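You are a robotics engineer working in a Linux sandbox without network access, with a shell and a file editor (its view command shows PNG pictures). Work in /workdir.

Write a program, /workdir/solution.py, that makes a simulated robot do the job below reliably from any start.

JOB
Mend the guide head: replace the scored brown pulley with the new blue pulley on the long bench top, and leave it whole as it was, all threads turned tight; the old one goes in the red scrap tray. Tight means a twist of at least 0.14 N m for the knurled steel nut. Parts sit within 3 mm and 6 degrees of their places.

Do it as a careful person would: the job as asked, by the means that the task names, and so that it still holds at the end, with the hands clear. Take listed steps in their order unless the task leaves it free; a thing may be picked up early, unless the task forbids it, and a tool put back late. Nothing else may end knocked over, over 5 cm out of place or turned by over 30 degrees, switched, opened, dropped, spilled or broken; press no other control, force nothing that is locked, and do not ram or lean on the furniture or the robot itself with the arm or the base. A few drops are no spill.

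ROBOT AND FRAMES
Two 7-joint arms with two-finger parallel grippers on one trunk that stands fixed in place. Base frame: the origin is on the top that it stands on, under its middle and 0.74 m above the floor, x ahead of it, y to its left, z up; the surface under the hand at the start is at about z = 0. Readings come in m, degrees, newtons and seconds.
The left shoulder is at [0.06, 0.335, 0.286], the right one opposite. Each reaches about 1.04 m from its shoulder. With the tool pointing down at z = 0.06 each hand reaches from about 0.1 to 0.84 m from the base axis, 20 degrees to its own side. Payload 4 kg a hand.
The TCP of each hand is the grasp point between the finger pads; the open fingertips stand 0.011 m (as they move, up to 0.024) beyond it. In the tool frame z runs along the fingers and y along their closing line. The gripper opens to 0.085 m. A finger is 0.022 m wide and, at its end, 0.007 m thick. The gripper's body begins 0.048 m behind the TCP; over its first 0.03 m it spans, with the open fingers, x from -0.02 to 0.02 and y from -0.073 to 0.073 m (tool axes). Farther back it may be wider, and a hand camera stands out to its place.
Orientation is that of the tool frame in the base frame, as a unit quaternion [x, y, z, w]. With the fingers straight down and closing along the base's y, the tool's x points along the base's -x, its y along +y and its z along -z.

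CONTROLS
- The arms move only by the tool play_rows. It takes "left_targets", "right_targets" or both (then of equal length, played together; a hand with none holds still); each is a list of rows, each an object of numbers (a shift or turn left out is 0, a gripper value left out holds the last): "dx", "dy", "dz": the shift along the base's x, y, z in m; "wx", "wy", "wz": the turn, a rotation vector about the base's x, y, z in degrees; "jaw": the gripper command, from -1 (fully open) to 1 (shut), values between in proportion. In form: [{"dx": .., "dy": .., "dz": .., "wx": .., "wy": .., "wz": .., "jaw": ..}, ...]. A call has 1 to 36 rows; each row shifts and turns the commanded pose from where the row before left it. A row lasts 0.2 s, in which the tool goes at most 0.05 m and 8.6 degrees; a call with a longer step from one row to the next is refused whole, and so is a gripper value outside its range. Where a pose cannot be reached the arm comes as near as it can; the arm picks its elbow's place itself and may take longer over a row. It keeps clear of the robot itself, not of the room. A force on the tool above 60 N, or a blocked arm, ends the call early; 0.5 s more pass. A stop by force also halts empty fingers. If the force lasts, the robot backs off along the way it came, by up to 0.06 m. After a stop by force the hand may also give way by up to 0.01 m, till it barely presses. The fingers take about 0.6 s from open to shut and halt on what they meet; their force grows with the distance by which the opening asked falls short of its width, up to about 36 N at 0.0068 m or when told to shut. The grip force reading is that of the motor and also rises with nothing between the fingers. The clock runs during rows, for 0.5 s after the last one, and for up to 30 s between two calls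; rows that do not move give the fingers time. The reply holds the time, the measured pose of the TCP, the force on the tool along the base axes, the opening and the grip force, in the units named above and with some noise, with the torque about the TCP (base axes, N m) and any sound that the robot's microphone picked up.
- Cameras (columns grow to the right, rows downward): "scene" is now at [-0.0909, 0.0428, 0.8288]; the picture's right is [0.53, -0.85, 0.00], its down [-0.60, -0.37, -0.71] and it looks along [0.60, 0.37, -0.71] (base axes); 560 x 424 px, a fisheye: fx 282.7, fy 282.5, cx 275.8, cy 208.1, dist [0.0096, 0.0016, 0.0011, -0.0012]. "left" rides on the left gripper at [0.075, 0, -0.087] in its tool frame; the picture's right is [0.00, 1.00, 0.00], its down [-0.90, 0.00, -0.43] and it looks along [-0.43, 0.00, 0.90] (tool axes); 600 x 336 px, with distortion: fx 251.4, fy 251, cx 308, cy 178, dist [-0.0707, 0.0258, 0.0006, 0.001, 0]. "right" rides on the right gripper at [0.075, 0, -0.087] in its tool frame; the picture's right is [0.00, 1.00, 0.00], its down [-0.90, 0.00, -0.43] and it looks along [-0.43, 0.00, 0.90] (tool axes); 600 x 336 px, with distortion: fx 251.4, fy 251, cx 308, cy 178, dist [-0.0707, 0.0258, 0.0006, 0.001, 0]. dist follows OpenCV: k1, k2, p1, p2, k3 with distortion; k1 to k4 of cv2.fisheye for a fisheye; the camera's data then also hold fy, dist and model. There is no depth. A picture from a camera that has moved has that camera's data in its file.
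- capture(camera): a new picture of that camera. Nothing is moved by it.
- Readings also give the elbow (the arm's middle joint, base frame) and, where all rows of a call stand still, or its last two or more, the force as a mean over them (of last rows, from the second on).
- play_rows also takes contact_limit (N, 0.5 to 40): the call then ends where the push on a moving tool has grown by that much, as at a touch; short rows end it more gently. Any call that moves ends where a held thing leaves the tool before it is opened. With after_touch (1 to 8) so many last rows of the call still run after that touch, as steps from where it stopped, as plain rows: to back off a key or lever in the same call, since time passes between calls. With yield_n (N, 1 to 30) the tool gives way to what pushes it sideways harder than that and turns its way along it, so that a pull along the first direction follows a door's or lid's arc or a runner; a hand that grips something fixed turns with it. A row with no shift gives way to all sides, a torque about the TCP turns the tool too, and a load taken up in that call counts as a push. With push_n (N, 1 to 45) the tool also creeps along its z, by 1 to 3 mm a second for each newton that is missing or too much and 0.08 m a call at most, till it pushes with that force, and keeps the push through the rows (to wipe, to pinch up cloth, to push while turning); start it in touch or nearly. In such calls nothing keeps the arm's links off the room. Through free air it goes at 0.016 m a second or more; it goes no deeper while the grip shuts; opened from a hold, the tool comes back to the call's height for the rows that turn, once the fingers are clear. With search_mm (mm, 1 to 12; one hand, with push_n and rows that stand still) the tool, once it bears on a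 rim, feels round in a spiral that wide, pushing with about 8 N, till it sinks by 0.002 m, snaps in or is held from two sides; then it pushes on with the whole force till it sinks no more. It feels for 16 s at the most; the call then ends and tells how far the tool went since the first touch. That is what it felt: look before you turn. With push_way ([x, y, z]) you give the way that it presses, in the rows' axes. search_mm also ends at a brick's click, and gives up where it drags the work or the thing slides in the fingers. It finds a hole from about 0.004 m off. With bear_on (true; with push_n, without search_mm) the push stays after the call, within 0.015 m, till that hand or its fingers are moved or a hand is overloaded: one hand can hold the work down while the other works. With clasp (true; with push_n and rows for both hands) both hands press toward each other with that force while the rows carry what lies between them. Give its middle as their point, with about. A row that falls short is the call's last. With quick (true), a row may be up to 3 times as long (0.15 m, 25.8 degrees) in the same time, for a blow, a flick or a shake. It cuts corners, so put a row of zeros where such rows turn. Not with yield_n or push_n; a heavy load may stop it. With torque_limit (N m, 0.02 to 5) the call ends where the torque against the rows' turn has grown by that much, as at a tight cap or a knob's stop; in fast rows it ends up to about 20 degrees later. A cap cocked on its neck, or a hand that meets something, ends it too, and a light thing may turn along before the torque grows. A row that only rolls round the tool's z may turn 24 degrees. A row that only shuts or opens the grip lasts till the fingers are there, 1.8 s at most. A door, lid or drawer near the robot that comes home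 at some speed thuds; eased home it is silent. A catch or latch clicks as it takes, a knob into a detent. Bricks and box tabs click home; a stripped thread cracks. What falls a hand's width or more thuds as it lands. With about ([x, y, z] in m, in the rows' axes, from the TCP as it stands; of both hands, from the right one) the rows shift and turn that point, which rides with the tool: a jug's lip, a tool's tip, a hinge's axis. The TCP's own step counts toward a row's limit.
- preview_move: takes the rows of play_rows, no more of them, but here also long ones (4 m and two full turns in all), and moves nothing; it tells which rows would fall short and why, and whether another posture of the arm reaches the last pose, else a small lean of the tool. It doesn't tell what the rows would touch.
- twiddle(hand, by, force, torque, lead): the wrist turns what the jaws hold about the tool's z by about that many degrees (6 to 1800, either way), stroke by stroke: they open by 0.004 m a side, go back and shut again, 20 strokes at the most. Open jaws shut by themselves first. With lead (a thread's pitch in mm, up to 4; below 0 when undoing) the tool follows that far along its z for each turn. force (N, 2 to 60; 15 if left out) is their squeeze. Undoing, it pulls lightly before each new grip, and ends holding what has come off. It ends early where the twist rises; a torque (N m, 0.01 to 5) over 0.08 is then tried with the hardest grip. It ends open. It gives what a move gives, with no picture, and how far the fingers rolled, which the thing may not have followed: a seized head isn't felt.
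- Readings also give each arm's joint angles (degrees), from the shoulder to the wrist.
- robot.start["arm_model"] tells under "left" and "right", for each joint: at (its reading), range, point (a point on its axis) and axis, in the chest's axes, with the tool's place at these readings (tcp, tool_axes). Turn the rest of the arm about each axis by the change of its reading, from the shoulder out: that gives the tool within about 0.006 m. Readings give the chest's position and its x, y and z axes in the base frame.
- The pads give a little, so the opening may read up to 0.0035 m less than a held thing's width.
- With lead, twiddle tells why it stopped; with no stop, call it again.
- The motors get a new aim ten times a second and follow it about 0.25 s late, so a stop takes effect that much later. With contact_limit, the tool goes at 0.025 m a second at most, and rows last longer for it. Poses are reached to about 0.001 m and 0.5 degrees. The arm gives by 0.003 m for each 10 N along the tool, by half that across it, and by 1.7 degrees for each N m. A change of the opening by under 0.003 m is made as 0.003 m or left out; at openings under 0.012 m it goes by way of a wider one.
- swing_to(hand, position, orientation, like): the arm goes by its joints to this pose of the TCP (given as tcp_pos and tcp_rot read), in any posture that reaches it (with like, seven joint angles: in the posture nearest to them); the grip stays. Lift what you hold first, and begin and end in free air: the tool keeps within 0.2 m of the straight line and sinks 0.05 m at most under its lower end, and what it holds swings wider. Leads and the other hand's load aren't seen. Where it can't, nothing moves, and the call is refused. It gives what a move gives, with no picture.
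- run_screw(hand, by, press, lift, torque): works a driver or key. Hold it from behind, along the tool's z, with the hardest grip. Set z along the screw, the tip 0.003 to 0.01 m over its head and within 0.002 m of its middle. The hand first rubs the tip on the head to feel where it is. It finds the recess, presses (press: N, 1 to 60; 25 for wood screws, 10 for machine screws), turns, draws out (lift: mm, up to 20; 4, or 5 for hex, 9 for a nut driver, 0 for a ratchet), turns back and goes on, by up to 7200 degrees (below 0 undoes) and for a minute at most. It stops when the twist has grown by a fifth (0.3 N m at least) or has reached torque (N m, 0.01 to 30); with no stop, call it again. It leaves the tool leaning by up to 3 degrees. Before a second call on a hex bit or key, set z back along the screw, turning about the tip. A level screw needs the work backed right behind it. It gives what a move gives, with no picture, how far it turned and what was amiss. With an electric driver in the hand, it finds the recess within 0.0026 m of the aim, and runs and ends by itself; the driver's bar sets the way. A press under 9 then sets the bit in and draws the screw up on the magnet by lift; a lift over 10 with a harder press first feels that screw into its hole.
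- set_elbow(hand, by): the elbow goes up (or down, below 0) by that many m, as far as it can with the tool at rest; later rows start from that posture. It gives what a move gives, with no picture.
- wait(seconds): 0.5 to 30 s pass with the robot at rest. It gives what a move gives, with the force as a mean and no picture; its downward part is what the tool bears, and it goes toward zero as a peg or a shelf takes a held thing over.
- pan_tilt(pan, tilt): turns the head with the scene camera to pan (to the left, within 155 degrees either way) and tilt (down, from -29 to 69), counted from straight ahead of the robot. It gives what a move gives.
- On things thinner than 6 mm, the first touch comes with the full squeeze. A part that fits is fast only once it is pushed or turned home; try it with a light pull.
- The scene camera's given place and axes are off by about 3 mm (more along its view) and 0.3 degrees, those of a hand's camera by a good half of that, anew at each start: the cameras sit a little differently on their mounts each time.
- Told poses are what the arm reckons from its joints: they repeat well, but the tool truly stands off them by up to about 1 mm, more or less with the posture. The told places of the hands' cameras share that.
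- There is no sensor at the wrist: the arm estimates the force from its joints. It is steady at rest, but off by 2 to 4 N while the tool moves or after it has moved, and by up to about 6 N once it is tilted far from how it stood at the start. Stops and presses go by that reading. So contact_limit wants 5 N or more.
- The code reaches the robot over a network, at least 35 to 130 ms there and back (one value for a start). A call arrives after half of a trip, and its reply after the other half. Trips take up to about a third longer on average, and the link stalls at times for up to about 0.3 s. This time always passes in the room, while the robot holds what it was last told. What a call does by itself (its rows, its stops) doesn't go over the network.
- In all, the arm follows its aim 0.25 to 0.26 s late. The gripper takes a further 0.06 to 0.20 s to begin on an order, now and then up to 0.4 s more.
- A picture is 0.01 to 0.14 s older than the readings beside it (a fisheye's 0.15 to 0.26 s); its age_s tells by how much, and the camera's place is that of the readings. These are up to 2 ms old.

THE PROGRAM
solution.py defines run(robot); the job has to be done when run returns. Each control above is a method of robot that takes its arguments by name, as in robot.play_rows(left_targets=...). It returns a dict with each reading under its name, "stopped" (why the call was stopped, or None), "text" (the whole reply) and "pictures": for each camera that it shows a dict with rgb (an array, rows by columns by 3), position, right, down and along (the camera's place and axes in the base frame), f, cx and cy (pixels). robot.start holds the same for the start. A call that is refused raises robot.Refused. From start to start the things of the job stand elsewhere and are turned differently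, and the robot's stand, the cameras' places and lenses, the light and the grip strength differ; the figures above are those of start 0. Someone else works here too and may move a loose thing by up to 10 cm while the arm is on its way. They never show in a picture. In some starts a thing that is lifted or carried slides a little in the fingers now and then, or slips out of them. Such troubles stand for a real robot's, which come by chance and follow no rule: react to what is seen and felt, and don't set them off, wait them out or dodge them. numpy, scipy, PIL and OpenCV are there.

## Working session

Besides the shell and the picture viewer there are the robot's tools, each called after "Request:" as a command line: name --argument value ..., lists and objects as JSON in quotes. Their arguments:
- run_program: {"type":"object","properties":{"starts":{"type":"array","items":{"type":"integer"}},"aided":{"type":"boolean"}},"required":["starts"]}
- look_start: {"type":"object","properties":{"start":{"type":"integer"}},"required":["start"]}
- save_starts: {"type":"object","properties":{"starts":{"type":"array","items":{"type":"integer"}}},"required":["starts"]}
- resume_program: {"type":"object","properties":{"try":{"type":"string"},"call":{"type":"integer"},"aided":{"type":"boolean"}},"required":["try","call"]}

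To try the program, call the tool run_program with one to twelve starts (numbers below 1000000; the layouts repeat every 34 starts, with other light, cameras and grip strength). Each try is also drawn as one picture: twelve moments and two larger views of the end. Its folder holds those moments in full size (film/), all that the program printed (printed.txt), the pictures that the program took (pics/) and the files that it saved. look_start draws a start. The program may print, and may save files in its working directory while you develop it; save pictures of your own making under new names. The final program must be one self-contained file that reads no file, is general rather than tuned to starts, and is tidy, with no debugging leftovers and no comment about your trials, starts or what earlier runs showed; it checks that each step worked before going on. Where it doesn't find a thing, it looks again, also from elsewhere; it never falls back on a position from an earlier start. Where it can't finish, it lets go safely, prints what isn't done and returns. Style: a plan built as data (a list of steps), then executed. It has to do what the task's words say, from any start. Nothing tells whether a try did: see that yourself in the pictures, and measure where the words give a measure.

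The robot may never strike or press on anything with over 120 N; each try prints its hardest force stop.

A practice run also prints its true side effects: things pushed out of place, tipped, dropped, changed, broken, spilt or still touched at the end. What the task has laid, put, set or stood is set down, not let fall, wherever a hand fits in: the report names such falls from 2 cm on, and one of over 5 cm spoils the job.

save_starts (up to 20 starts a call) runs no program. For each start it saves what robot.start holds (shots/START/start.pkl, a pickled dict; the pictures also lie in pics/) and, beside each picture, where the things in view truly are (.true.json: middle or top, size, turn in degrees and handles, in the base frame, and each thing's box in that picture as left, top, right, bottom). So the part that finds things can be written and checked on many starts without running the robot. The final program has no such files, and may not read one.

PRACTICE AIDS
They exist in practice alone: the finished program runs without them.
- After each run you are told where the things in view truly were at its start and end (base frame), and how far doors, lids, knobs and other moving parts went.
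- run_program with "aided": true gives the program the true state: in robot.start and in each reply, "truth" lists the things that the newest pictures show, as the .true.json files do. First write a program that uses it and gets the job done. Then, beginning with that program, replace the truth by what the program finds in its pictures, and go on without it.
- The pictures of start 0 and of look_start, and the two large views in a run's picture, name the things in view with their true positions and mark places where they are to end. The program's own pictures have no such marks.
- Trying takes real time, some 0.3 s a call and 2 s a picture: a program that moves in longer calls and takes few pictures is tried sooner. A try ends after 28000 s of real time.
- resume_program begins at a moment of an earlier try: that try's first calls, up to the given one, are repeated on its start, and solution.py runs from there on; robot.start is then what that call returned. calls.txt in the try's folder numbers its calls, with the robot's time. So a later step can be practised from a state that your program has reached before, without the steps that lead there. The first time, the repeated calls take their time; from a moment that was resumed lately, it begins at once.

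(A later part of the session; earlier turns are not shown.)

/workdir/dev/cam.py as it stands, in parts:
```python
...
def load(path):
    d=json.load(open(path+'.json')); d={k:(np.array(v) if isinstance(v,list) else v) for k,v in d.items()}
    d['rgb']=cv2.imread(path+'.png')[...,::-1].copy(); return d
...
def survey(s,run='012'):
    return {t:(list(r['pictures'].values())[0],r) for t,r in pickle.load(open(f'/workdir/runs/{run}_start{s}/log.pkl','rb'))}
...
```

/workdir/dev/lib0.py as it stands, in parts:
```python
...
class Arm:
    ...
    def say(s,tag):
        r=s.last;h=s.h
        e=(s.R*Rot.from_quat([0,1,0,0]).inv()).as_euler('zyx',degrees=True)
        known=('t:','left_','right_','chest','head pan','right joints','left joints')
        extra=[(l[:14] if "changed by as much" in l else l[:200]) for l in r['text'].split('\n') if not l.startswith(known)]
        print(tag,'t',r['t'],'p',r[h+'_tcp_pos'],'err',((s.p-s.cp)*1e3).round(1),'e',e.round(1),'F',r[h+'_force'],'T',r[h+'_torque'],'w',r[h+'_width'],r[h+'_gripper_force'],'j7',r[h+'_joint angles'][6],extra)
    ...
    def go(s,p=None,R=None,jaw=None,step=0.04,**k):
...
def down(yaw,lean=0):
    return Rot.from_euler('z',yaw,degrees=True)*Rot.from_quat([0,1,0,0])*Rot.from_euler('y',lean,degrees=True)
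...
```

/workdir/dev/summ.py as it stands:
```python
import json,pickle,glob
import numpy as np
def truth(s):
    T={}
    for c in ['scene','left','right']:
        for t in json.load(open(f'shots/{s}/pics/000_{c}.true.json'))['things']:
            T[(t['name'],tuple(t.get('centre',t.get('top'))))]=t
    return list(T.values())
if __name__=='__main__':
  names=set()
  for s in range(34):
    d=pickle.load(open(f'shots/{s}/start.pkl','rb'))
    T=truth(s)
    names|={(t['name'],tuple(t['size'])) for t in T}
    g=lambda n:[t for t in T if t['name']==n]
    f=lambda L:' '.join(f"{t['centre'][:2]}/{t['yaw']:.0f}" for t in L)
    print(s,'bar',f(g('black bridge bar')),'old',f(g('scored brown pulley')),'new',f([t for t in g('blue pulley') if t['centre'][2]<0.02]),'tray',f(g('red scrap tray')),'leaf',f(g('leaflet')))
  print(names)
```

```bash
cd /workdir; cat solution.py; python3 -c "
import pickle
d=pickle.load(open('shots/0/start.pkl','rb'))
print(d.keys()); print(d['arm_model'])
"; cat shots/0/pics/*scene.true.json | head -150
```

```text
import numpy as np, cv2
np.set_printoptions(suppress=True)
from scipy.spatial.transform import Rotation as Rot
class Arm:
    def __init__(s, robot, hand):
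        s.r=robot; s.h=hand; s.upd(robot.start); s.sync()
    def sync(s): s.cp=s.p.copy(); s.cR=s.R
    def upd(s,rep):
        s.last=rep; s.p=np.array(rep[s.h+'_tcp_pos']); s.R=Rot.from_quat(rep[s.h+'_tcp_rot']); return rep
    def say(s,tag):
        r=s.last;h=s.h
        e=(s.R*Rot.from_quat([0,1,0,0]).inv()).as_euler('zyx',degrees=True)
        known=('t:','left_','right_','chest','head pan','right joints','left joints')
        extra=[(l[:14] if "changed by as much" in l else l[:200]) for l in r['text'].split('\n') if not l.startswith(known)]
        print(tag,'t',r['t'],'p',r[h+'_tcp_pos'],'err',((s.p-s.cp)*1e3).round(1),'e',e.round(1),'F',r[h+'_force'],'T',r[h+'_torque'],'w',r[h+'_width'],r[h+'_gripper_force'],'j7',r[h+'_joint angles'][6],extra)
    def rows(s,rows,**k):
        acc={};out=[]
        for r in rows:
            o={}
            for a,v in r.items():
                if a=='jaw': o[a]=float(v); continue
                t=acc.get(a,0)+v; q=round(t,4 if a[0]=='d' else 1); acc[a]=t-q; o[a]=float(q)
            out.append(o)
        rows=out
        rep=s.upd(s.r.play_rows(**{s.h+'_targets':rows},**k))
        for r in rows:
            s.cp=s.cp+[r.get(a,0) for a in('dx','dy','dz')]
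            s.cR=Rot.from_rotvec([r.get(a,0) for a in('wx','wy','wz')],degrees=True)*s.cR
        if rep['stopped'] or 'push_n' in k or 'yield_n' in k: s.sync()
        return rep
    def go(s,p=None,R=None,jaw=None,step=0.04,**k):
        p=s.cp if p is None else np.array(p,float); R=s.cR if R is None else R
        d=p-s.cp; w=np.degrees((R*s.cR.inv()).as_rotvec())
        n=int(max(1,np.ceil(np.linalg.norm(d)/step),np.ceil(np.linalg.norm(w)/8)))
        row=dict(dx=d[0]/n,dy=d[1]/n,dz=d[2]/n,wx=w[0]/n,wy=w[1]/n,wz=w[2]/n)
        if jaw is not None: row['jaw']=jaw
        while n>0:
            m=min(n,36); rep=s.rows([row]*m,**k); n-=m
            if rep['stopped']: break
        return rep
    def jaw(s,j): return s.rows([dict(jaw=j)])
    def tw(s,**k):
        s.upd(s.r.twiddle(hand=s.h,**k)); s.sync(); s.say('tw'); return s.last
    def cap(s,cam=None):
        r=s.r.capture(camera=cam or s.h)
        return r
def J(w): return 1-2*w/0.085
def down(yaw,lean=0):
    return Rot.from_euler('z',yaw,degrees=True)*Rot.from_quat([0,1,0,0])*Rot.from_euler('y',lean,degrees=True)
CAM=np.array([0.075,0,-0.087]); ALONG=np.array([-0.428,0,0.904])
def look_pose(target,R,dist):
    return np.array(target)-R.apply(CAM+ALONG*dist)
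def tr(r,*names):
    for t in r.get('truth',[]) if not isinstance(r.get('truth'),dict) else r['truth']['things']:
        if any(n in t['name'] for n in names): print('    ',t['name'],t.get('centre'),t['yaw'],t.get('tilt'))
U=np.array([1,1,0])/2**.5; V=np.array([-1,1,0])/2**.5; Z=np.array([0,0,1.])
C=0.48*U+0.01*V
import pickle
def run(robot):
    L=Arm(robot,'left'); Rr=Arm(robot,'right')
    T=robot.start['truth']; T=T['things'] if isinstance(T,dict) else T
    c=np.array([t for t in T if 'bridge' in t['name']][0]['centre'])*[1,1,0]
    log=[]
    def shot(tag,cam='left'):
        r=robot.capture(camera=cam); log.append((tag,{k:v for k,v in r.items() if k!='arm_model'}))
    Rr.go([0.25,-0.15,0.42]); Rr.say('r')
    L.go([0.42,0.52,0.40],down(-45)); L.say('l')
    robot.pan_tilt(pan=45,tilt=58); shot('scene','scene')
    R=down(-45,15); L.go(c+[0,0,0.50]-R.apply(CAM),R); L.say('ov1'); shot('ov1')
    R=down(-135,15); L.go(c+[0,0,0.50]-R.apply(CAM),R); L.say('ov2'); shot('ov2')
    R=down(-135,0); L.go(c+[0,0,0.17],R); L.say('c1'); shot('c1')
    R=down(-45,0); L.go(c+[0,0,0.15],R); L.say('c2'); shot('c2')
    R=down(-90,15); L.go(c+[0,0,0.24]-R.apply(CAM),R); L.say('c3'); shot('c3')
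    R=down(-215,0); L.go(c+[0,0,0.19],R); L.say('c4'); shot('c4')
    R=down(-290,0); L.go(c+[0,0,0.17],R); L.say('c5'); shot('c5')
    L.go(c+[0,0,0.33],down(-180)); L.go([0.25,0.2,0.33],down(-225)); L.say('near'); shot('near')
    pickle.dump(log,open('log.pkl','wb'))
dict_keys(['stopped', 'text', 't', 'left_tcp_pos', 'left_tcp_rot', 'left_force', 'left_torque', 'left_width', 'left_gripper_force', 'left_joint angles', 'left_elbow', 'right_tcp_pos', 'right_tcp_rot', 'right_force', 'right_torque', 'right_width', 'right_gripper_force', 'right_joint angles', 'right_elbow', 'chest position', 'chest axes', 'head pan, tilt', 'pictures', 'arm_model'])
{'left': {'at': [-2.49, 6.25, 29.92, 87.98, -3.11, 86.62, -147.57], 'range': [[-175.0, 175.0], [-126.0, 126.0], [-175.0, 175.0], [2.0, 145.0], [-175.0, 175.0], [-117.0, 117.0], [-175.0, 175.0]], 'point': [[0.06, 0.33, -0.1283], [0.0598, 0.3354, 0.0], [0.0824, 0.3427, 0.2092], [0.1086, 0.3383, 0.4179], [0.2876, 0.4446, 0.4053], [0.3769, 0.5012, 0.399], [0.377, 0.501, 0.2315]], 'axis': [[0.0, 0.0, -1.0], [-0.0435, 0.9991, 0.0], [0.1088, 0.0047, 0.9941], [-0.5331, 0.8443, 0.0543], [0.8424, 0.5356, -0.0592], [-0.5366, 0.8439, 0.0001], [-0.0003, 0.0, -1.0]], 'slides': [False, False, False, False, False, False, False], 'tcp': [0.3769, 0.501, 0.0895], 'tool_axes': [[-1.0, -0.0004, 0.0003], [-0.0004, 1.0, 0.0], [-0.0003, 0.0, -1.0]]}, 'right': {'at': [52.54, 27.34, 0.56, 67.45, -0.3, 85.19, 128.02], 'range': [[-175.0, 175.0], [-126.0, 126.0], [-175.0, 175.0], [2.0, 145.0], [-175.0, 175.0], [-117.0, 117.0], [-175.0, 175.0]], 'point': [[0.06, -0.33, -0.1283], [0.0643, -0.3333, 0.0], [0.1281, -0.2605, 0.1869], [0.1818, -0.1799, 0.3738], [0.3046, -0.0122, 0.3563], [0.3695, 0.0711, 0.3475], [0.3693, 0.0713, 0.18]], 'axis': [[0.0, 0.0, 1.0], [-0.7937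, 0.6083, 0.0], [-0.2793, -0.3645, -0.8883], [-0.7884, 0.6152, -0.0045], [-0.6134, -0.7854, 0.0835], [-0.7881, 0.6156, 0.0008], [0.0004, -0.0007, 1.0]], 'slides': [False, False, False, False, False, False, False], 'tcp': [0.3692, 0.0714, 0.038], 'tool_axes': [[-1.0, -0.0005, 0.0004], [-0.0005, 1.0, 0.0007], [-0.0004, 0.0007, -1.0]]}}
{"time_s": 0.0, "things": [{"name": "blue pulley", "centre": [0.379, 0.393, 0.039], "size": [0.05, 0.05, 0.018], "yaw": -135.0, "tilt": 0, "foot_top_z": [0.03, 0.048], "box": [254, 243, 268, 256]}, {"name": "blue pulley", "centre": [0.369, 0.272, 0.009], "size": [0.05, 0.05, 0.018], "yaw": 59.0, "tilt": 0, "foot_top_z": [0.0, 0.018], "box": [282, 264, 297, 279]}, {"name": "blue pulley", "centre": [0.286, 0.3, 0.039], "size": [0.05, 0.05, 0.018], "yaw": -135.0, "tilt": 0, "foot_top_z": [0.03, 0.048], "box": [262, 274, 277, 289]}, {"name": "black bridge bar", "centre": [0.332, 0.346, 0.065], "size": [0.164, 0.024, 0.009], "yaw": -135.0, "tilt": 0, "foot_top_z": [0.06, 0.069], "box": [258, 244, 273, 282]}, {"name": "knurled steel nut", "centre": [0.379, 0.393, 0.078], "size": [0.025, 0.025, 0.018], "yaw": -135.0, "tilt": 0, "foot_top_z": [0.069, 0.087]}, {"name": "knurled steel nut", "centre": [0.286, 0.3, 0.078], "size": [0.025, 0.025, 0.018], "yaw": -135.0, "tilt": 0, "foot_top_z": [0.069, 0.087], "box": [266, 270, 273, 279]}, {"name": "yellow axle cap", "centre": [0.332, 0.346, 0.077], "size": [0.019, 0.019, 0.015], "yaw": -135.0, "tilt": 0, "foot_top_z": [0.069, 0.084]}, {"name": "scored brown pulley", "centre": [0.332, 0.346, 0.039], "size": [0.05, 0.05, 0.018], "yaw": -135.0, "tilt": 0, "foot_top_z": [0.03, 0.048], "box": [258, 258, 273, 272]}, {"name": "head scrap", "top": [0.544, 0.502, 0.004], "size": [0.124, 0.094], "yaw": -135.0}, {"name":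 "leaflet", "centre": [0.55, 0.148, 0.133], "size": [0.42, 0.193, 0.265], "yaw": -131.0, "tilt": 0, "foot_top_z": [0.0, 0.265], "box": [298, 156, 411, 309]}, {"name": "red scrap tray", "centre": [0.544, 0.502, 0.018], "size": [0.13, 0.1, 0.035], "yaw": -135.0, "tilt": 0, "foot_top_z": [0.0, 0.035], "box": [246, 197, 277, 229]}]}
```

```bash
cd /workdir; python3 dev/summ.py; python3 - <<'E'
import sys; sys.path.insert(0,'dev')
from cam import *
S=survey(9)
ims=[S[t][0]['rgb'][...,::-1] for t in ['ov1','ov2','c1','c2','c3','c4','c5','near']]
cv2.imwrite('dev/g.png',np.vstack([np.hstack(ims[i:i+2]) for i in range(0,8,2)]))
E
```

```text
0 bar [0.332, 0.346]/-135 old [0.332, 0.346]/-135 new [0.369, 0.272]/59 tray [0.544, 0.502]/-135 leaf [0.55, 0.148]/-131
1 bar [0.332, 0.346]/-135 old [0.332, 0.346]/-135 new [0.178, 0.313]/118 tray [0.544, 0.502]/-135 leaf [0.55, 0.167]/-123
2 bar [0.332, 0.346]/-135 old [0.332, 0.346]/-135 new [0.058, 0.207]/-137 tray [0.544, 0.502]/-135 leaf [0.434, 0.113]/-127
3 bar [0.332, 0.346]/-135 old [0.332, 0.346]/-135 new [0.206, 0.334]/44 tray [0.544, 0.502]/-135 leaf [0.431, 0.081]/-124
4 bar [0.332, 0.346]/-135 old [0.332, 0.346]/-135 new [0.302, 0.461]/-68 tray [0.544, 0.502]/-135 leaf [0.424, 0.115]/-133
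5 bar [0.332, 0.346]/-135 old [0.332, 0.346]/-135 new [0.187, 0.337]/-26 tray [0.317, 0.476]/54 leaf [0.569, 0.223]/-142
6 bar [0.332, 0.346]/-135 old [0.332, 0.346]/-135 new [0.23, 0.387]/38 tray [0.544, 0.502]/-135 leaf [0.577, 0.207]/-128
7 bar [0.368, 0.382]/-135 old [0.368, 0.382]/-135 new [0.34, 0.252]/-5 tray [0.58, 0.537]/-135 leaf [0.586, 0.218]/-150
8 bar [0.332, 0.346]/-135 old [0.332, 0.346]/-135 new [0.445, 0.349]/-106 tray [0.544, 0.502]/-135 leaf [0.509, 0.165]/-131
9 bar [0.368, 0.382]/-135 old [0.368, 0.382]/-135 new [0.12, 0.252]/-130 tray [0.58, 0.537]/-135 leaf [0.443, 0.177]/-117
10 bar [0.297, 0.382]/-135 old [0.297, 0.382]/-135 new [0.376, 0.354]/120 tray [0.509, 0.537]/-135 leaf [0.494, 0.168]/-123
11 bar [0.332, 0.346]/-135 old [0.332, 0.346]/-135 new [0.267, 0.472]/86 tray [0.544, 0.502]/-135 leaf [0.533, 0.153]/-130
12 bar [0.332, 0.346]/-135 old [0.332, 0.346]/-135 new [0.261, 0.085]/-57 tray [0.544, 0.502]/-135 leaf [0.554, 0.247]/-138
13 bar [0.332, 0.346]/-135 old [0.332, 0.346]/-135 new [0.129, 0.209]/-170 tray [0.544, 0.502]/-135 leaf [0.478, 0.095]/-116
14 bar [0.332, 0.346]/-135 old [0.332, 0.346]/-135 new [0.09, 0.195]/-177 tray [0.544, 0.502]/-135 leaf [0.483, 0.112]/-139
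15 bar [0.332, 0.417]/-135 old [0.332, 0.417]/-135 new [0.152, 0.283]/61 tray [0.544, 0.573]/-135 leaf [0.564, 0.315]/-143
16 bar [0.332, 0.346]/-135 old [0.332, 0.346]/-135 new [0.408, 0.279]/-8 tray [0.544, 0.502]/-135 leaf [0.578, 0.185]/-139
17 bar [0.332, 0.417]/-135 old [0.332, 0.417]/-135 new [0.234, 0.281]/74 tray [0.544, 0.573]/-135 leaf [0.608, 0.322]/-123
18 bar [0.297, 0.382]/-135 old [0.297, 0.382]/-135 new [0.184, 0.243]/-101 tray [0.509, 0.537]/-135 leaf [0.55, 0.292]/-145
19 bar [0.332, 0.346]/-135 old [0.332, 0.346]/-135 new [0.354, 0.277]/-150 tray [0.544, 0.502]/-135 leaf [0.456, 0.122]/-144
20 bar [0.332, 0.346]/-135 old [0.332, 0.346]/-135 new [0.219, 0.206]/21 tray [0.544, 0.502]/-135 leaf [0.543, 0.192]/-128
21 bar [0.332, 0.346]/-135 old [0.332, 0.346]/-135 new [0.032, 0.238]/141 tray [0.544, 0.502]/-135 leaf [0.51, 0.152]/-143
22 bar [0.368, 0.382]/-135 old [0.368, 0.382]/-135 new [0.184, 0.253]/-116 tray [0.58, 0.537]/-135 leaf [0.519, 0.128]/-137
23 bar [0.332, 0.346]/-135 old [0.332, 0.346]/-135 new [0.225, 0.37]/131 tray [0.544, 0.502]/-135 leaf [0.541, 0.174]/-135
24 bar [0.368, 0.382]/-135 old [0.368, 0.382]/-135 new [0.477, 0.346]/-26 tray [0.58, 0.537]/-135 leaf [0.565, 0.164]/-137
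25 bar [0.332, 0.346]/-135 old [0.332, 0.346]/-135 new [0.244, 0.369]/-174 tray [0.544, 0.502]/-135 leaf [0.464, 0.132]/-124
26 bar [0.332, 0.346]/-135 old [0.332, 0.346]/-135 new [0.301, 0.433]/-76 tray [0.544, 0.502]/-135 leaf [0.436, 0.108]/-127
27 bar [0.332, 0.417]/-135 old [0.332, 0.417]/-135 new  tray [0.544, 0.573]/-135 leaf [0.578, 0.27]/-129
28 bar [0.332, 0.346]/-135 old [0.332, 0.346]/-135 new [0.179, 0.244]/-20 tray [0.544, 0.502]/-135 leaf [0.575, 0.248]/-143
29 bar [0.332, 0.346]/-135 old [0.332, 0.346]/-135 new [0.279, 0.193]/-71 tray [0.544, 0.502]/-135 leaf [0.441, 0.113]/-133
30 bar [0.332, 0.346]/-135 old [0.332, 0.346]/-135 new [0.181, 0.328]/155 tray [0.544, 0.502]/-135 leaf [0.481, 0.156]/-133
31 bar [0.332, 0.346]/-135 old [0.332, 0.346]/-135 new [0.372, 0.253]/-157 tray [0.544, 0.502]/-135 leaf [0.539, 0.129]/-137
32 bar [0.332, 0.346]/-135 old [0.332, 0.346]/-135 new [0.221, 0.221]/157 tray [0.544, 0.502]/-135 leaf [0.448, 0.102]/-117
33 bar [0.368, 0.382]/-135 old [0.368, 0.382]/-135 new [0.196, 0.418]/-31 tray [0.58, 0.537]/-135 leaf [0.48, 0.084]/-123
{('red scrap tray', (0.13, 0.1, 0.035)), ('scored brown pulley', (0.05, 0.05, 0.018)), ('head scrap', (0.124, 0.094)), ('leaflet', (0.42, 0.193, 0.265)), ('blue pulley', (0.05, 0.05, 0.018)), ('knurled steel nut', (0.025, 0.025, 0.018)), ('yellow axle cap', (0.019, 0.019, 0.015)), ('black bridge bar', (0.164, 0.024, 0.009)), ('brass spacer', (0.018, 0.018, 0.012))}
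```

View /workdir/dev/g.png

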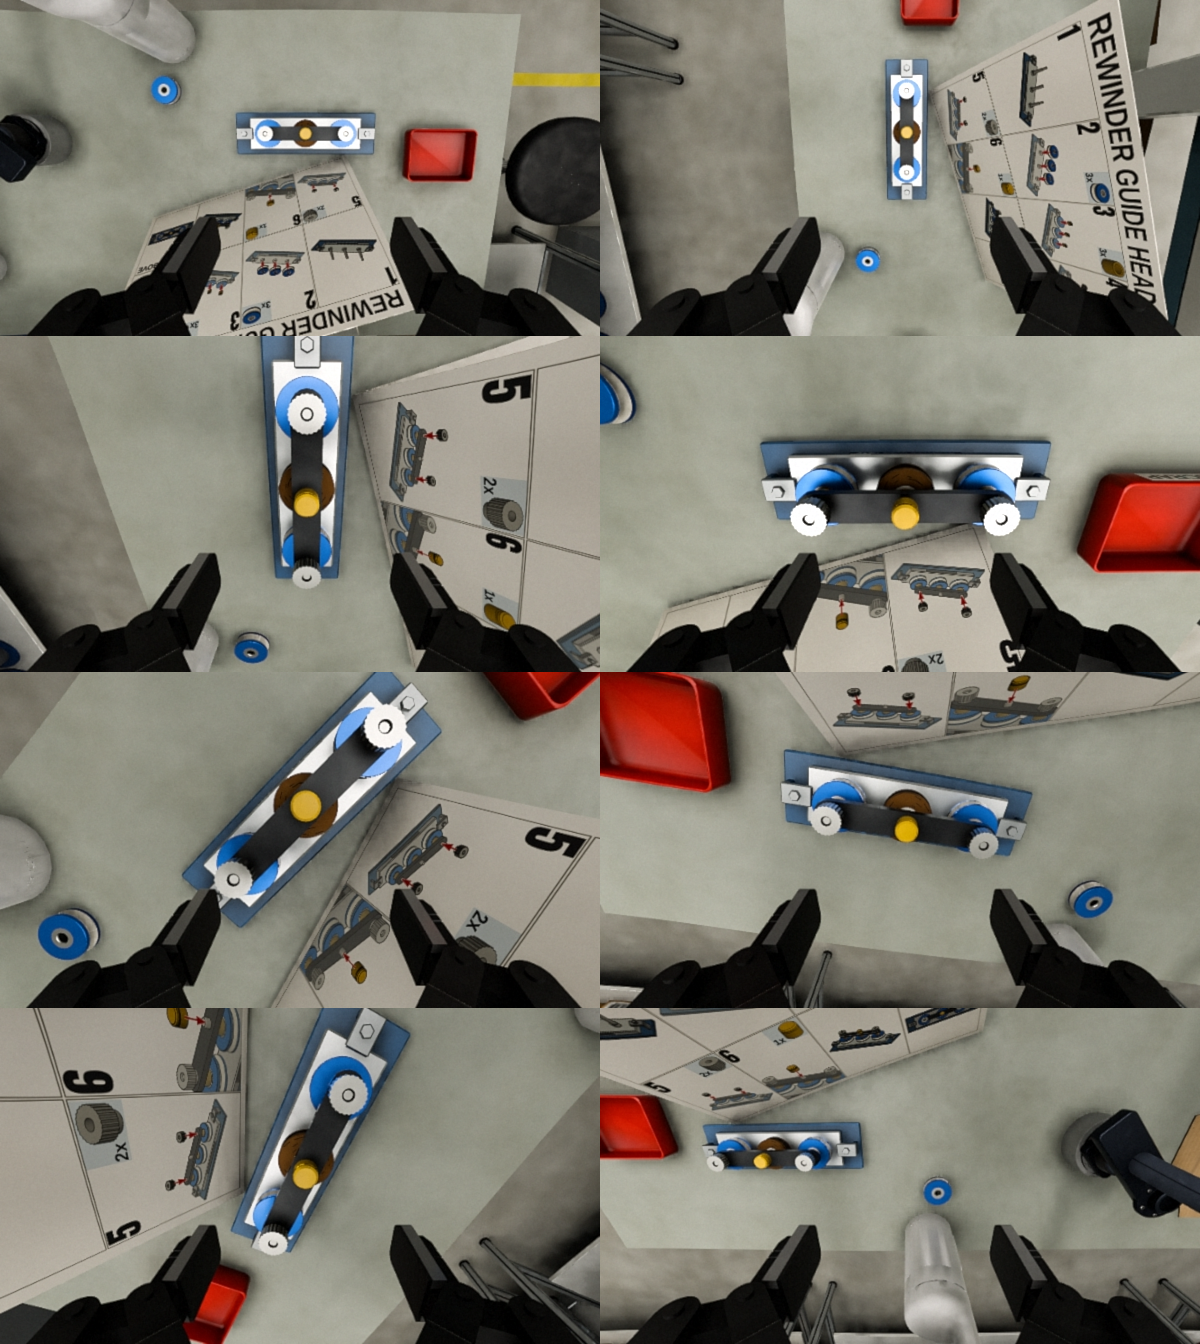

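View /workdir/start0/pics/000_scene.png

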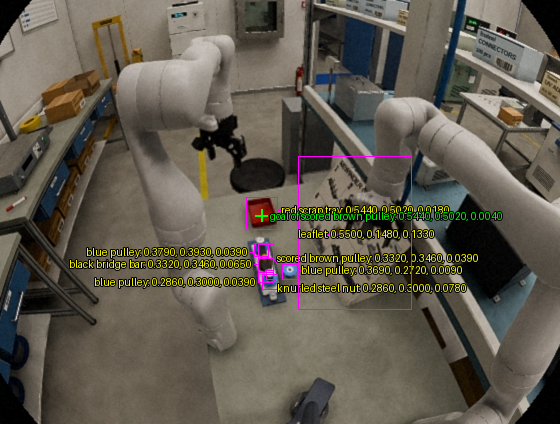

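```bash
cd /workdir; grep -il "preview\|short" runs/*/printed.txt runs/*/calls.txt; for d in runs/011_start0 runs/003_start0; do echo == $d; head -c 2500 $d/printed.txt; head -5 $d/calls.txt | cut -c1-300; done; ls runs/012_start9
```

```text
runs/003_start0/printed.txt
== runs/011_start0
r t 9.4 p [0.4485, 0.1409, 0.5253] err [-1.5  0.2 -5.5] e [48.5 -0.3 65.4] F [-2.8, -0.9, 0.2] T [0.08, -0.35, -0.32] w 0.0853 0.1 j7 175.3 []
l t 10.2 p [0.4497, 0.3303, 0.45] err [-0.3  0.3  0. ] e [-89.9   0.    0.2] F [0.9, 1.3, -1.0] T [-0.27, 0.15, -0.06] w 0.0853 0.0 j7 -87.6 []
l t 11.3 p [0.4497, 0.3303, 0.45] err [-0.3  0.3  0. ] e [-89.9   0.    0.2] F [0.9, 1.3, -1.1] T [-0.26, 0.14, -0.06] w 0.0339 0.1 j7 -87.6 []
l t 12.6 p [0.4497, 0.3303, 0.4499] err [-0.3  0.3 -0.1] e [-89.9   0.    0.2] F [0.9, 1.3, -1.1] T [-0.27, 0.14, -0.06] w 0.0641 0.0 j7 -87.6 []
l t 15.7 p [0.4499, 0.3298, 0.4501] err [-0.1 -0.2  0.1] e [179.7   0.1   0.2] F [0.3, 1.3, -0.4] T [-0.16, 0.11, 0.0] w 0.0641 0.1 j7 0.6 []
l t 18.8 p [0.4498, 0.3299, 0.4503] err [-0.2 -0.1  0.3] e [90.  0. -0.] F [-0.7, 0.9, 0.3] T [-0.15, -0.12, 0.12] w 0.0641 0.1 j7 88.1 []
l t 20.6 p [0.4497, 0.33, 0.4505] err [-0.3 -0.   0.5] e [44.9 -0.3 -0.1] F [-0.1, 0.7, -0.2] T [0.0, 0.01, -0.12] w 0.0641 0.1 j7 132.2 []
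1 2.9 s play_rows
2 4.5 s play_rows
3 6.9 s play_rows
4 9.4 s play_rows
5 10.2 s play_rows
== runs/003_start0
t: 1.8
left_tcp_pos: [0.2996, 0.3603, 0.3597]
left_tcp_rot: [0.383, 0.924, 0.003, 0.0]
left_force: [-0.5, 0.8, 0.6]
left_torque: [-0.11, 0.03, -0.15]
left_width: 0.0853
left_gripper_force: 0.0
left_joint angles: [10.6, -10.7, 14.0, 106.0, 2.9, 84.2, -132.1]
left_elbow: [-0.0138, 0.35, 0.7]
right_tcp_pos: [0.3691, 0.0714, 0.3239]
right_tcp_rot: [0.0, 1.0, 0.0, 0.0]
right_force: [0.2, 0.0, 0.1]
right_torque: [0.03, 0.01, -0.01]
right_width: 0.0853
right_gripper_force: 0.0
right_joint angles: [52.5, 27.4, 0.6, 67.4, -0.3, 85.2, 128.0]
right_elbow: [0.1819, -0.18, 0.6589]
left joints allow a turn about the tool's z of: [360.0, -40.0]
chest position: [-0.0001, 0.0001, 0.2858]
chest axes: [[1.0, 0.0, 0.0], [0.0, 1.0, 0.0], [0.0, 0.0, 1.0]]
head pan, tilt: [31.7, 45.0] []
[ 0.65592577 -0.57018758 -0.49502273]
t: 4.0
left_tcp_pos: [0.4374, 0.2459, 0.2534]
left_tcp_rot: [0.335, 0.892, -0.108, 0.283]
left_force: [0.2, 0.9, -0.8]
left_torque: [-0.07, 0.01, -0.09]
left_width: 0.0853
left_gripper_force: 0.1
left_joint angles: [13.1, -0.1, 21.5, 129.8, -48.3, 36.1, -94.0]
left_elbow: [0.063, 0.335, 0.7071]
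right_tcp_pos: [0.3691, 0.0714, 0.3241]
right_tcp_rot: [0.0, 1.0, 0.0, 0.0]
right_force: [0.1, 0.0, 0.2]
right_torque: [0.03, 0.01, -0.01]
right_width: 0.0853
right_gripper_force: 0.0
right_joint angles: [52.5, 27.3, 0.5, 67.5, -0.3, 85.2, 128.0]
right_elbow: [0.1821, -0.1799, 0.6602]
left joints allow a turn about the tool's z of: [270.0, -80.0]
chest position: [-0.0001, 0.0001, 0.2858]
chest axes: [[1.0, 0.0, 0.0], [0.0, 1.0, 0.0], [0.0, 0.0, 1.0]]
head pan, tilt: [31.7, 45.0]
t: 7.3
left_tcp_pos: [0.3339, 0.3444, 0.1258]
left_tcp_rot: [0.385, 0.923, 0.001, -0.003]
left_force: [-0.5, 0.1, 1.0]
left_torque: [-0.01, -0.1, -0.04]
left_width: 0.0853
left_gripper_force: 0.2
left_joint angles: [4.2, 13.4, 8.5, 132.4, -3.0, 34.6, -128.2]
left_elbow: [0.158, 0.3281, 0.6949]
right_tcp_pos: [0.3691, 0.0713, 0.3242]
right_tcp_rot: [0.0, 1.0, 0.001, 0.0]
right_force: [0.3, 0.0, 0.2]
right_torque: [0.01, 0.04, -0.01]
right_width: 0.0853
right_gripper_force: 0.1
right_joint angles: [52.5, 27.3, 0.5, 67.5, -0.3, 85.2, 128.0]
right_elbow: [0.1819, -0.1799, 0.6603]
left joints allow a turn about the tool's z of: [360.0, -110.0]
chest position: [-0.0001, 0.0001, 0.2858]
chest axes: [[1.0, 0.0, 0.0], [0.0, 1.0, 0.0], [0.0, 0.0, 1.0]]
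head pan, tilt: [31.7, 45.0]
t: 13.1
left_tcp_pos: [0.2983, 0.382, 0.1302]
left_tcp_rot: [0.366, 0.888, -0.109, 0.255]
left_force: [-0.1, -0.8, -1.0]
lef1 1.8 s play_rows
2 4.0 s play_rows
3 4.0 s capture
4 5.8 s play_rows
5 7.3 s play_rows
calls.txt
film
film.png
log.pkl
pics
printed.txt
solution.py
```

```bash
cd /workdir; cat dev/lib0.py > solution.py; cat >> solution.py <<'E'
def run(robot):
    L=Arm(robot,'left'); Rr=Arm(robot,'right')
    Rr.go([0.25,-0.15,0.42])
    def row(p0,R0,p1,R1):
        d=np.array(p1)-p0; w=np.degrees((R1*R0.inv()).as_rotvec())
        return dict(zip(('dx','dy','dz','wx','wy','wz'),map(float,[*d,*w])))
    L.go([0.36,0.30,0.25],down(-150)); L.say('a')
    r=robot.preview_move(left_targets=[row(L.cp,L.cR,[0.36,0.3,0.1],down(-180))]); print({k:v for k,v in r.items() if k not in('truth','arm_model')})
    r=robot.preview_move(left_targets=[row(L.cp,L.cR,[0.3,0.3,0.1],down(-180)),row(np.array([0.3,0.3,0.1]),down(-180),[0.2,0.3,0.1],down(-180))]); print(r['text'])
    P=np.array([0.032,0.238,0.03])
    for yaw in (-60,-90,-120,-240,-255,-270,-285,-300):
        for lean in (-30,-40,30,40):
            R=down(yaw,lean); W=P-0.3095*R.apply([0,0,1]); d=np.linalg.norm(W-[0.06,0.335,0.286])
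            if d<0.25: continue
            m=np.array([0.2,0.15,0.15]); Rm=down((yaw-150)/2,lean/2)
            r=robot.preview_move(left_targets=[row(L.cp,L.cR,m,Rm),row(m,Rm,P+[0,0,0.08],R),row(P+[0,0,0.08],R,P,R)])
            print(yaw,lean,W.round(2),round(d,3),r['text'][:260].replace('\n',' | '))
E
```

```text
(no output)
```

Request:
run_program --starts '[21]' --aided true

```text
start 21: the program ran to its end; ended at 7 s after 17 calls; force stops 0; side effects: none; picture: runs/013_start21/film.png
truly, at the start (base frame, m): blue pulley middle [0.379, 0.393, 0.039], turned -135.0 degrees; blue pulley middle [0.032, 0.238, 0.009], turned 141.0 degrees; blue pulley middle [0.286, 0.3, 0.039], turned -135.0 degrees; black bridge bar middle [0.332, 0.346, 0.065], turned -135.0 degrees; knurled steel nut middle [0.379, 0.393, 0.078], turned -135.0 degrees; knurled steel nut middle [0.286, 0.3, 0.078], turned -135.0 degrees; yellow axle cap middle [0.332, 0.346, 0.077], turned -135.0 degrees; scored brown pulley middle [0.332, 0.346, 0.039], turned -135.0 degrees; head scrap top [0.544, 0.502, 0.004], turned -135.0 degrees; leaflet middle [0.51, 0.152, 0.133], turned -143.0 degrees; red scrap tray middle [0.544, 0.502, 0.018], turned -135.0 degrees
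truly, at the end (base frame, m): blue pulley middle [0.379, 0.393, 0.039], turned -135.0 degrees; blue pulley middle [0.032, 0.238, 0.009], turned 141.0 degrees; blue pulley middle [0.286, 0.3, 0.039], turned -135.0 degrees; brass spacer middle [0.286, 0.3, 0.054], turned -135.0 degrees; black bridge bar middle [0.332, 0.346, 0.065], turned -135.0 degrees; knurled steel nut middle [0.379, 0.393, 0.078], turned -135.0 degrees; knurled steel nut middle [0.286, 0.3, 0.078], turned -135.0 degrees; yellow axle cap middle [0.332, 0.346, 0.077], turned -135.0 degrees; scored brown pulley middle [0.332, 0.346, 0.039], turned -135.0 degrees; head scrap top [0.544, 0.502, 0.004], turned -135.0 degrees; leaflet middle [0.51, 0.152, 0.133], turned -143.0 degrees; red scrap tray middle [0.544, 0.502, 0.018], turned -135.0 degrees
a t 6.3 p [0.3595, 0.2997, 0.2501] err [-0.5 -0.3  0.1] e [-150.2    0.1    0.3] F [2.1, -1.0, 1.2] T [0.2, 0.35, 0.13] w 0.0851 0.1 j7 -35.1 []
{'stopped': None, 'text': 'every row is in reach', 'every row is in reach': '', 'pictures': {}}
left hand would fall short: row 2 (row 2: joint 4 at its end (1 is at the shoulder); short by 0.066 m and 0.0 degrees; no clear posture reaches the last pose from here; it does with the tool turned by [0.0, 15.0, 0.0] degrees about the base axes)
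-60 40 [0.13 0.07 0.27] 0.279 every row is in reach
-90 30 [0.03 0.08 0.3 ] 0.254 every row is in reach
-90 40 [0.03 0.04 0.27] 0.298 every row is in reach
-120 30 [-0.05  0.1   0.3 ] 0.254 every row is in reach
-120 40 [-0.07  0.07  0.27] 0.299 every row is in reach
-240 -40 [0.13 0.07 0.27] 0.279 every row is in reach
-255 -40 [0.08 0.05 0.27] 0.291 every row is in reach
-270 -30 [0.03 0.08 0.3 ] 0.254 every row is in reach
-270 -40 [0.03 0.04 0.27] 0.298 every row is in reach
-285 -30 [-0.01  0.09  0.3 ] 0.256 every row is in reach
-285 -40 [-0.02  0.05  0.27] 0.3 left hand would fall short: row 3 (row 3: the arm would meet the robot's body; short by 0.026 m and 0.0 degrees; no clear posture reaches the last pose from here; it does with the tool turned by [-3.0, -11.0, -10.0] degrees about the base axes)
-300 -30 [-0.05  0.1   0.3 ] 0.254 every row is in reach
-300 -40 [-0.07  0.07  0.27] 0.299 every row is in reach
```

```bash
cd /workdir; ls runs/012_start9/pics; cat runs/012_start9/calls.txt | head -12; cat runs/012_start9/pics/*_left.json | head -c 900; df -h . | tail -1; du -sh runs; grep -h "tw\|stroke" runs/00[56]_start0/printed.txt | head -12 | cut -c1-220; sed -n '/def run/,$p' runs/010_start0/solution.py
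```

```text
000_left.json
000_left.png
000_right.json
000_right.png
000_scene.json
000_scene.png
005_scene.json
005_scene.png
007_left.json
007_left.png
010_left.json
010_left.png
012_left.json
012_left.png
015_left.json
015_left.png
017_left.json
017_left.png
020_left.json
020_left.png
022_left.json
022_left.png
026_left.json
026_left.png
1 2.1 s play_rows
2 3.9 s play_rows
3 5.4 s pan_tilt
4 5.5 s capture
5 7.8 s play_rows
6 7.9 s capture
7 11.7 s play_rows
8 11.8 s capture
9 13.6 s play_rows
10 13.7 s capture
11 16.7 s play_rows
12 17.0 s capture
{"position": [0.3448, 0.4659, 0.4364], "right": [0.0006, 1.0, -0.0], "down": [0.9029, -0.0006, 0.4301], "along": [0.4301, -0.0003, -0.9029], "f": 251.4, "cx": 308.0, "cy": 178.0, "fy": 251.0, "dist": [-0.0707, 0.0258, 0.0006, 0.001, 0], "model": "radial", "age_s": 0.027}{"position": [0.3682, 0.3824, 0.4991], "right": [0.7059, 0.7083, 0.0025], "down": [0.6964, -0.6946, 0.1804], "along": [0.1296, -0.1255, -0.9835], "f": 251.4, "cx": 308.0, "cy": 178.0, "fy": 251.0, "dist": [-0.0707, 0.0258, 0.0006, 0.001, 0], "model": "radial", "age_s": 0.023}{"position": [0.3688, 0.3815, 0.4987], "right": [0.7064, -0.7078, -0.002], "down": [-0.6955, -0.6944, 0.1847], "along": [-0.1321, -0.1291, -0.9828], "f": 251.4, "cx": 308.0, "cy": 178.0, "fy": 251.0, "dist": [-0.0707, 0.0258, 0.0006, 0.001, 0], "model": "radial", "age_s": 0.043}{"position": [0.4207, 0.4355, 0.2565], "right": [0.709, -0.7052, 0.0], "do/dev/vda        252G  1.7G   80G   3% /
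223M	runs
tw t 260.9 p [0.3789, 0.3925, 0.1106] err [0. 0. 0.] e [44.8  0.   0.1] F [-0.4, 0.0, -1.2] T [-0.06, 0.06, -0.09] w 0.0244 35.3 j7 -163.1 ['fingers rolled: -360.0', 'strokes: 3', 'stopped: it has come off its thread and
stroke0 t 282.9 p [0.285, 0.3001, 0.099] err [-0.7  0.3 -2.5] e [-34.4  -0.    0.1] F [-3.1, 5.5, -9.4] T [0.27, 0.21, -0.23] w 0.0244 35.9 j7 -87.1 []
stroke1 t 288.6 p [0.2855, 0.2999, 0.0993] err [-0.2  0.1 -2.7] e [-34.7  -0.    0.1] F [-2.1, -0.1, -13.7] T [0.12, -0.15, -0.01] w 0.0249 36.0 j7 -105.3 []
stroke2 t 294.4 p [0.2853, 0.3, 0.0995] err [-0.4  0.2 -3. ] e [-34.7  -0.    0.1] F [0.2, 4.0, -11.5] T [0.05, 0.03, 0.03] w 0.0249 35.9 j7 -121.8 []
stroke3 t 300.0 p [0.2847, 0.3006, 0.0997] err [-1.   0.8 -3.2] e [-34.7   0.2   0.1] F [-1.0, 2.5, -15.3] T [0.04, 0.18, -0.25] w 0.0244 35.5 j7 -132.4 []
stroke4 t 305.4 p [0.2849, 0.3004, 0.1009] err [-0.8  0.6 -2.5] e [-34.7   0.2   0.3] F [-0.8, 2.3, -10.6] T [0.13, 0.21, -0.14] w 0.0249 35.8 j7 -134.8 []
stroke5 t 311.1 p [0.285, 0.3003, 0.1013] err [-0.7  0.5 -2.6] e [-34.4  -0.1   0.2] F [-1.4, 3.5, -9.4] T [-0.21, 0.21, -0.23] w 0.0249 35.7 j7 -135.8 []
stroke6 t 316.7 p [0.2848, 0.3004, 0.1019] err [-0.9  0.6 -2.5] e [-34.9  -0.2   0.2] F [-1.3, 2.6, -11.7] T [0.07, 0.1, -0.03] w 0.0241 35.9 j7 -136.4 []
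stroke7 t 322.5 p [0.2846, 0.3005, 0.1021] err [-1.1  0.7 -2.8] e [-34.9   0.1   0.1] F [-0.7, 2.2, -10.2] T [0.0, 0.11, -0.17] w 0.0249 36.0 j7 -137.9 []
stroke8 t 328.0 p [0.2853, 0.3002, 0.1033] err [-0.4  0.4 -2.1] e [-34.7   0.2   0.2] F [-1.4, 3.0, -10.0] T [0.12, 0.24, -0.18] w 0.0249 35.7 j7 -139.1 []
stroke9 t 333.7 p [0.2848, 0.3005, 0.1035] err [-0.9  0.7 -2.4] e [-34.8   0.1   0.1] F [-1.2, 2.6, -10.1] T [-0.13, 0.15, -0.15] w 0.0241 35.7 j7 -139.8 []
stroke10 t 339.9 p [0.2848, 0.3003, 0.1043] err [-0.9  0.5 -2. ] e [-34.6   0.1   0. ] F [-1.4, 3.1, -9.6] T [0.08, 0.23, -0.02] w 0.0249 36.1 j7 -140.7 []
def run(robot):
    L=Arm(robot,'left'); L.say('start')
    park(L,np.array([0.544,0.502,0]),0.027,0.062,down(-45)); tr(L.cap(),'brown')
    pick(L,np.array([0.369,0.272,0]),0.024,0.066,down(-135))
    seat(L,C,0.11,0.05,0.066,down(-135)); tr(L.cap(),'blue')
    pick(L,np.array([0.266,0.52,0]),0.0255,0.034,down(-135))
    seat(L,C,0.11,0.069,0.034,down(-135)); tr(L.cap(),'spacer')
    pick(L,np.array([0.372,0.4927,0]),0.0255,0.04,down(-135))
    seat(L,C,0.12,0.08,0.04,down(-135)); tr(L.cap(),'bar')
    pick(L,np.array([0.29,0.488,0]),0.029,0.04,down(-45))
    N=C+0.066*U
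    seat(L,N,0.125,0.10,0,down(-45)); tr(L.cap(),'nut')
    A=140;n=6
    for i in range(18):
        rows=[]
        if i:
            rows+=[dict(jaw=J(0.036))]+[dict(wz=A/n)]*n+[dict()]+[dict(jaw=1)]
            L.rows(rows)
        L.rows([dict(dz=-0.001 if i==0 else 0)]+[dict(wz=-A/n,dz=-0.00125*A/360/n)]*n+[dict()]*2,torque_limit=0.3); L.say('stroke%d'%i)
        if i<2 or i>13: tr(L.cap(),'nut')
        if L.last['stopped'] and i>10: break
```

```bash
cd /workdir; tail -22 runs/010_start0/printed.txt | cut -c1-330; grep -h "^tw" runs/00[45]_start0/printed.txt | cut -c1-420 | head
```

```text
     knurled steel nut [0.255, 0.453, 0.009] 70.0 0
stroke1 t 644.4 p [0.3785, 0.3932, 0.1045] err [-0.2 -0.2  0.6] e [175.1  -0.1   0.2] F [-2.8, 0.8, 0.8] T [0.35, 0.11, -0.06] w 0.0249 35.8 j7 -45.4 []
     knurled steel nut [0.379, 0.393, 0.085] -11.0 0
     knurled steel nut [0.255, 0.453, 0.009] 70.0 0
stroke2 t 650.8 p [0.3783, 0.3934, 0.1038] err [-0.4  0.   0.4] e [175.   -0.1   0.1] F [-4.0, 0.4, 0.0] T [0.28, -0.09, -0.02] w 0.0249 36.0 j7 -45.1 []
stroke3 t 658.6 p [0.3783, 0.3935, 0.1031] err [-0.4  0.1  0.2] e [175.   -0.1   0.3] F [-2.8, 0.9, 0.0] T [0.15, 0.2, 0.0] w 0.0244 35.4 j7 -45.4 []
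stroke4 t 664.8 p [0.3777, 0.3935, 0.1027] err [-1.   0.1  0.3] e [175.1   0.1   0.2] F [-2.5, -1.0, 2.8] T [0.51, -0.18, -0.01] w 0.0249 35.2 j7 -45.2 []
stroke5 t 671.6 p [0.3789, 0.3933, 0.1023] err [ 0.2 -0.1  0.4] e [175.2  -0.1   0.2] F [-1.6, 1.0, 1.7] T [0.4, 0.02, -0.08] w 0.0249 35.8 j7 -45.7 []
stroke6 t 678.2 p [0.3784, 0.3935, 0.1016] err [-0.3  0.1  0.2] e [175.   -0.    0.2] F [-4.0, -0.2, -0.4] T [0.07, -0.11, -0.05] w 0.0241 35.5 j7 -45.5 []
stroke7 t 685.0 p [0.3786, 0.3931, 0.1011] err [-0.1 -0.3  0.2] e [175.3  -0.2   0.2] F [-1.8, 0.5, 1.8] T [0.24, 0.09, -0.05] w 0.0249 36.1 j7 -45.8 []
stroke8 t 691.5 p [0.3784, 0.3935, 0.1002] err [-0.3  0.1 -0.2] e [175.    0.1   0.1] F [-4.2, -2.7, -0.1] T [0.21, 0.05, 0.03] w 0.0249 36.0 j7 -45.3 []
stroke9 t 698.3 p [0.3785, 0.3933, 0.1005] err [-0.2 -0.1  0.6] e [175.3  -0.    0.1] F [-1.6, -0.6, 2.2] T [0.43, 0.07, -0.06] w 0.0244 35.9 j7 -45.5 []
stroke10 t 704.7 p [0.378, 0.3934, 0.0998] err [-0.7  0.   0.4] e [175.1   0.1   0.1] F [-3.3, -1.2, 1.0] T [0.35, -0.05, -0.06] w 0.0249 35.7 j7 -45.2 []
stroke11 t 711.8 p [0.3784, 0.3933, 0.0989] err [-0.3 -0.1  0. ] e [174.7   0.1   0. ] F [-5.4, -4.1, -1.2] T [0.14, 0.05, -0.26] w 0.0249 36.5 j7 -44.9 []
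stroke12 t 718.6 p [0.3781, 0.3934, 0.0988] err [-0.6  0.   0.4] e [174.8  -0.    0.2] F [-3.8, -2.4, 0.0] T [0.18, 0.02, 0.03] w 0.0244 35.9 j7 -45.3 []
stroke13 t 725.3 p [0.3778, 0.3937, 0.0982] err [-0.9  0.3  0.3] e [175.   -0.1   0.2] F [-4.8, -0.3, -0.5] T [0.0, 0.11, -0.04] w 0.0249 36.0 j7 -45.5 []
stroke14 t 732.2 p [0.3786, 0.3934, 0.0977] err [-0.1  0.   0.3] e [174.8  -0.2   0.2] F [-3.9, 0.1, 0.1] T [0.32, -0.04, -0.1] w 0.0249 35.2 j7 -45.6 []
     knurled steel nut [0.379, 0.393, 0.079] -34.0 0
     knurled steel nut [0.255, 0.453, 0.009] 70.0 0
stroke15 t 737.9 p [0.3788, 0.3921, 0.0972] err [0. 0. 0.] e [-103.2   -0.     0.2] F [0.7, 0.0, -0.8] T [0.16, 0.07, -0.37] w 0.0241 35.8 j7 -82.2 ['stopped in row 4 (left hand): the torque grew by the amount asked; the commanded pose is now the measured one']
     knurled steel nut [0.379, 0.393, 0.078] -88.0 0
     knurled steel nut [0.255, 0.453, 0.009] 70.0 0
tw t 85.8 p [0.3788, 0.3933, 0.0987] e [-89.6  -0.2  -0.3] F [-0.2, -0.2, 0.7] T [0.11, -0.1, 0.01] w 0.0371 0.2 j7 -63.2 None ['fingers rolled: -360.0', 'strokes: 4']
tw t 156.9 p [0.3785, 0.3935, 0.1015] e [-89.8  -0.3  -0.8] F [-0.3, 1.2, -0.6] T [-0.18, -0.01, 0.03] w 0.0365 0.0 j7 -58.5 None ['fingers rolled: -720.0', 'strokes: 6']
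tw t 229.9 p [0.3789, 0.3936, 0.1045] e [40.1 -0.4 -0.2] F [0.1, 0.2, -0.5] T [0.01, -0.04, -0.08] w 0.0371 0.1 j7 -161.0 None ['fingers rolled: -850.0', 'strokes: 6']
tw t 260.9 p [0.3789, 0.3925, 0.1106] err [0. 0. 0.] e [44.8  0.   0.1] F [-0.4, 0.0, -1.2] T [-0.06, 0.06, -0.09] w 0.0244 35.3 j7 -163.1 ['fingers rolled: -360.0', 'strokes: 3', 'stopped: it has come off its thread and is still held']
```

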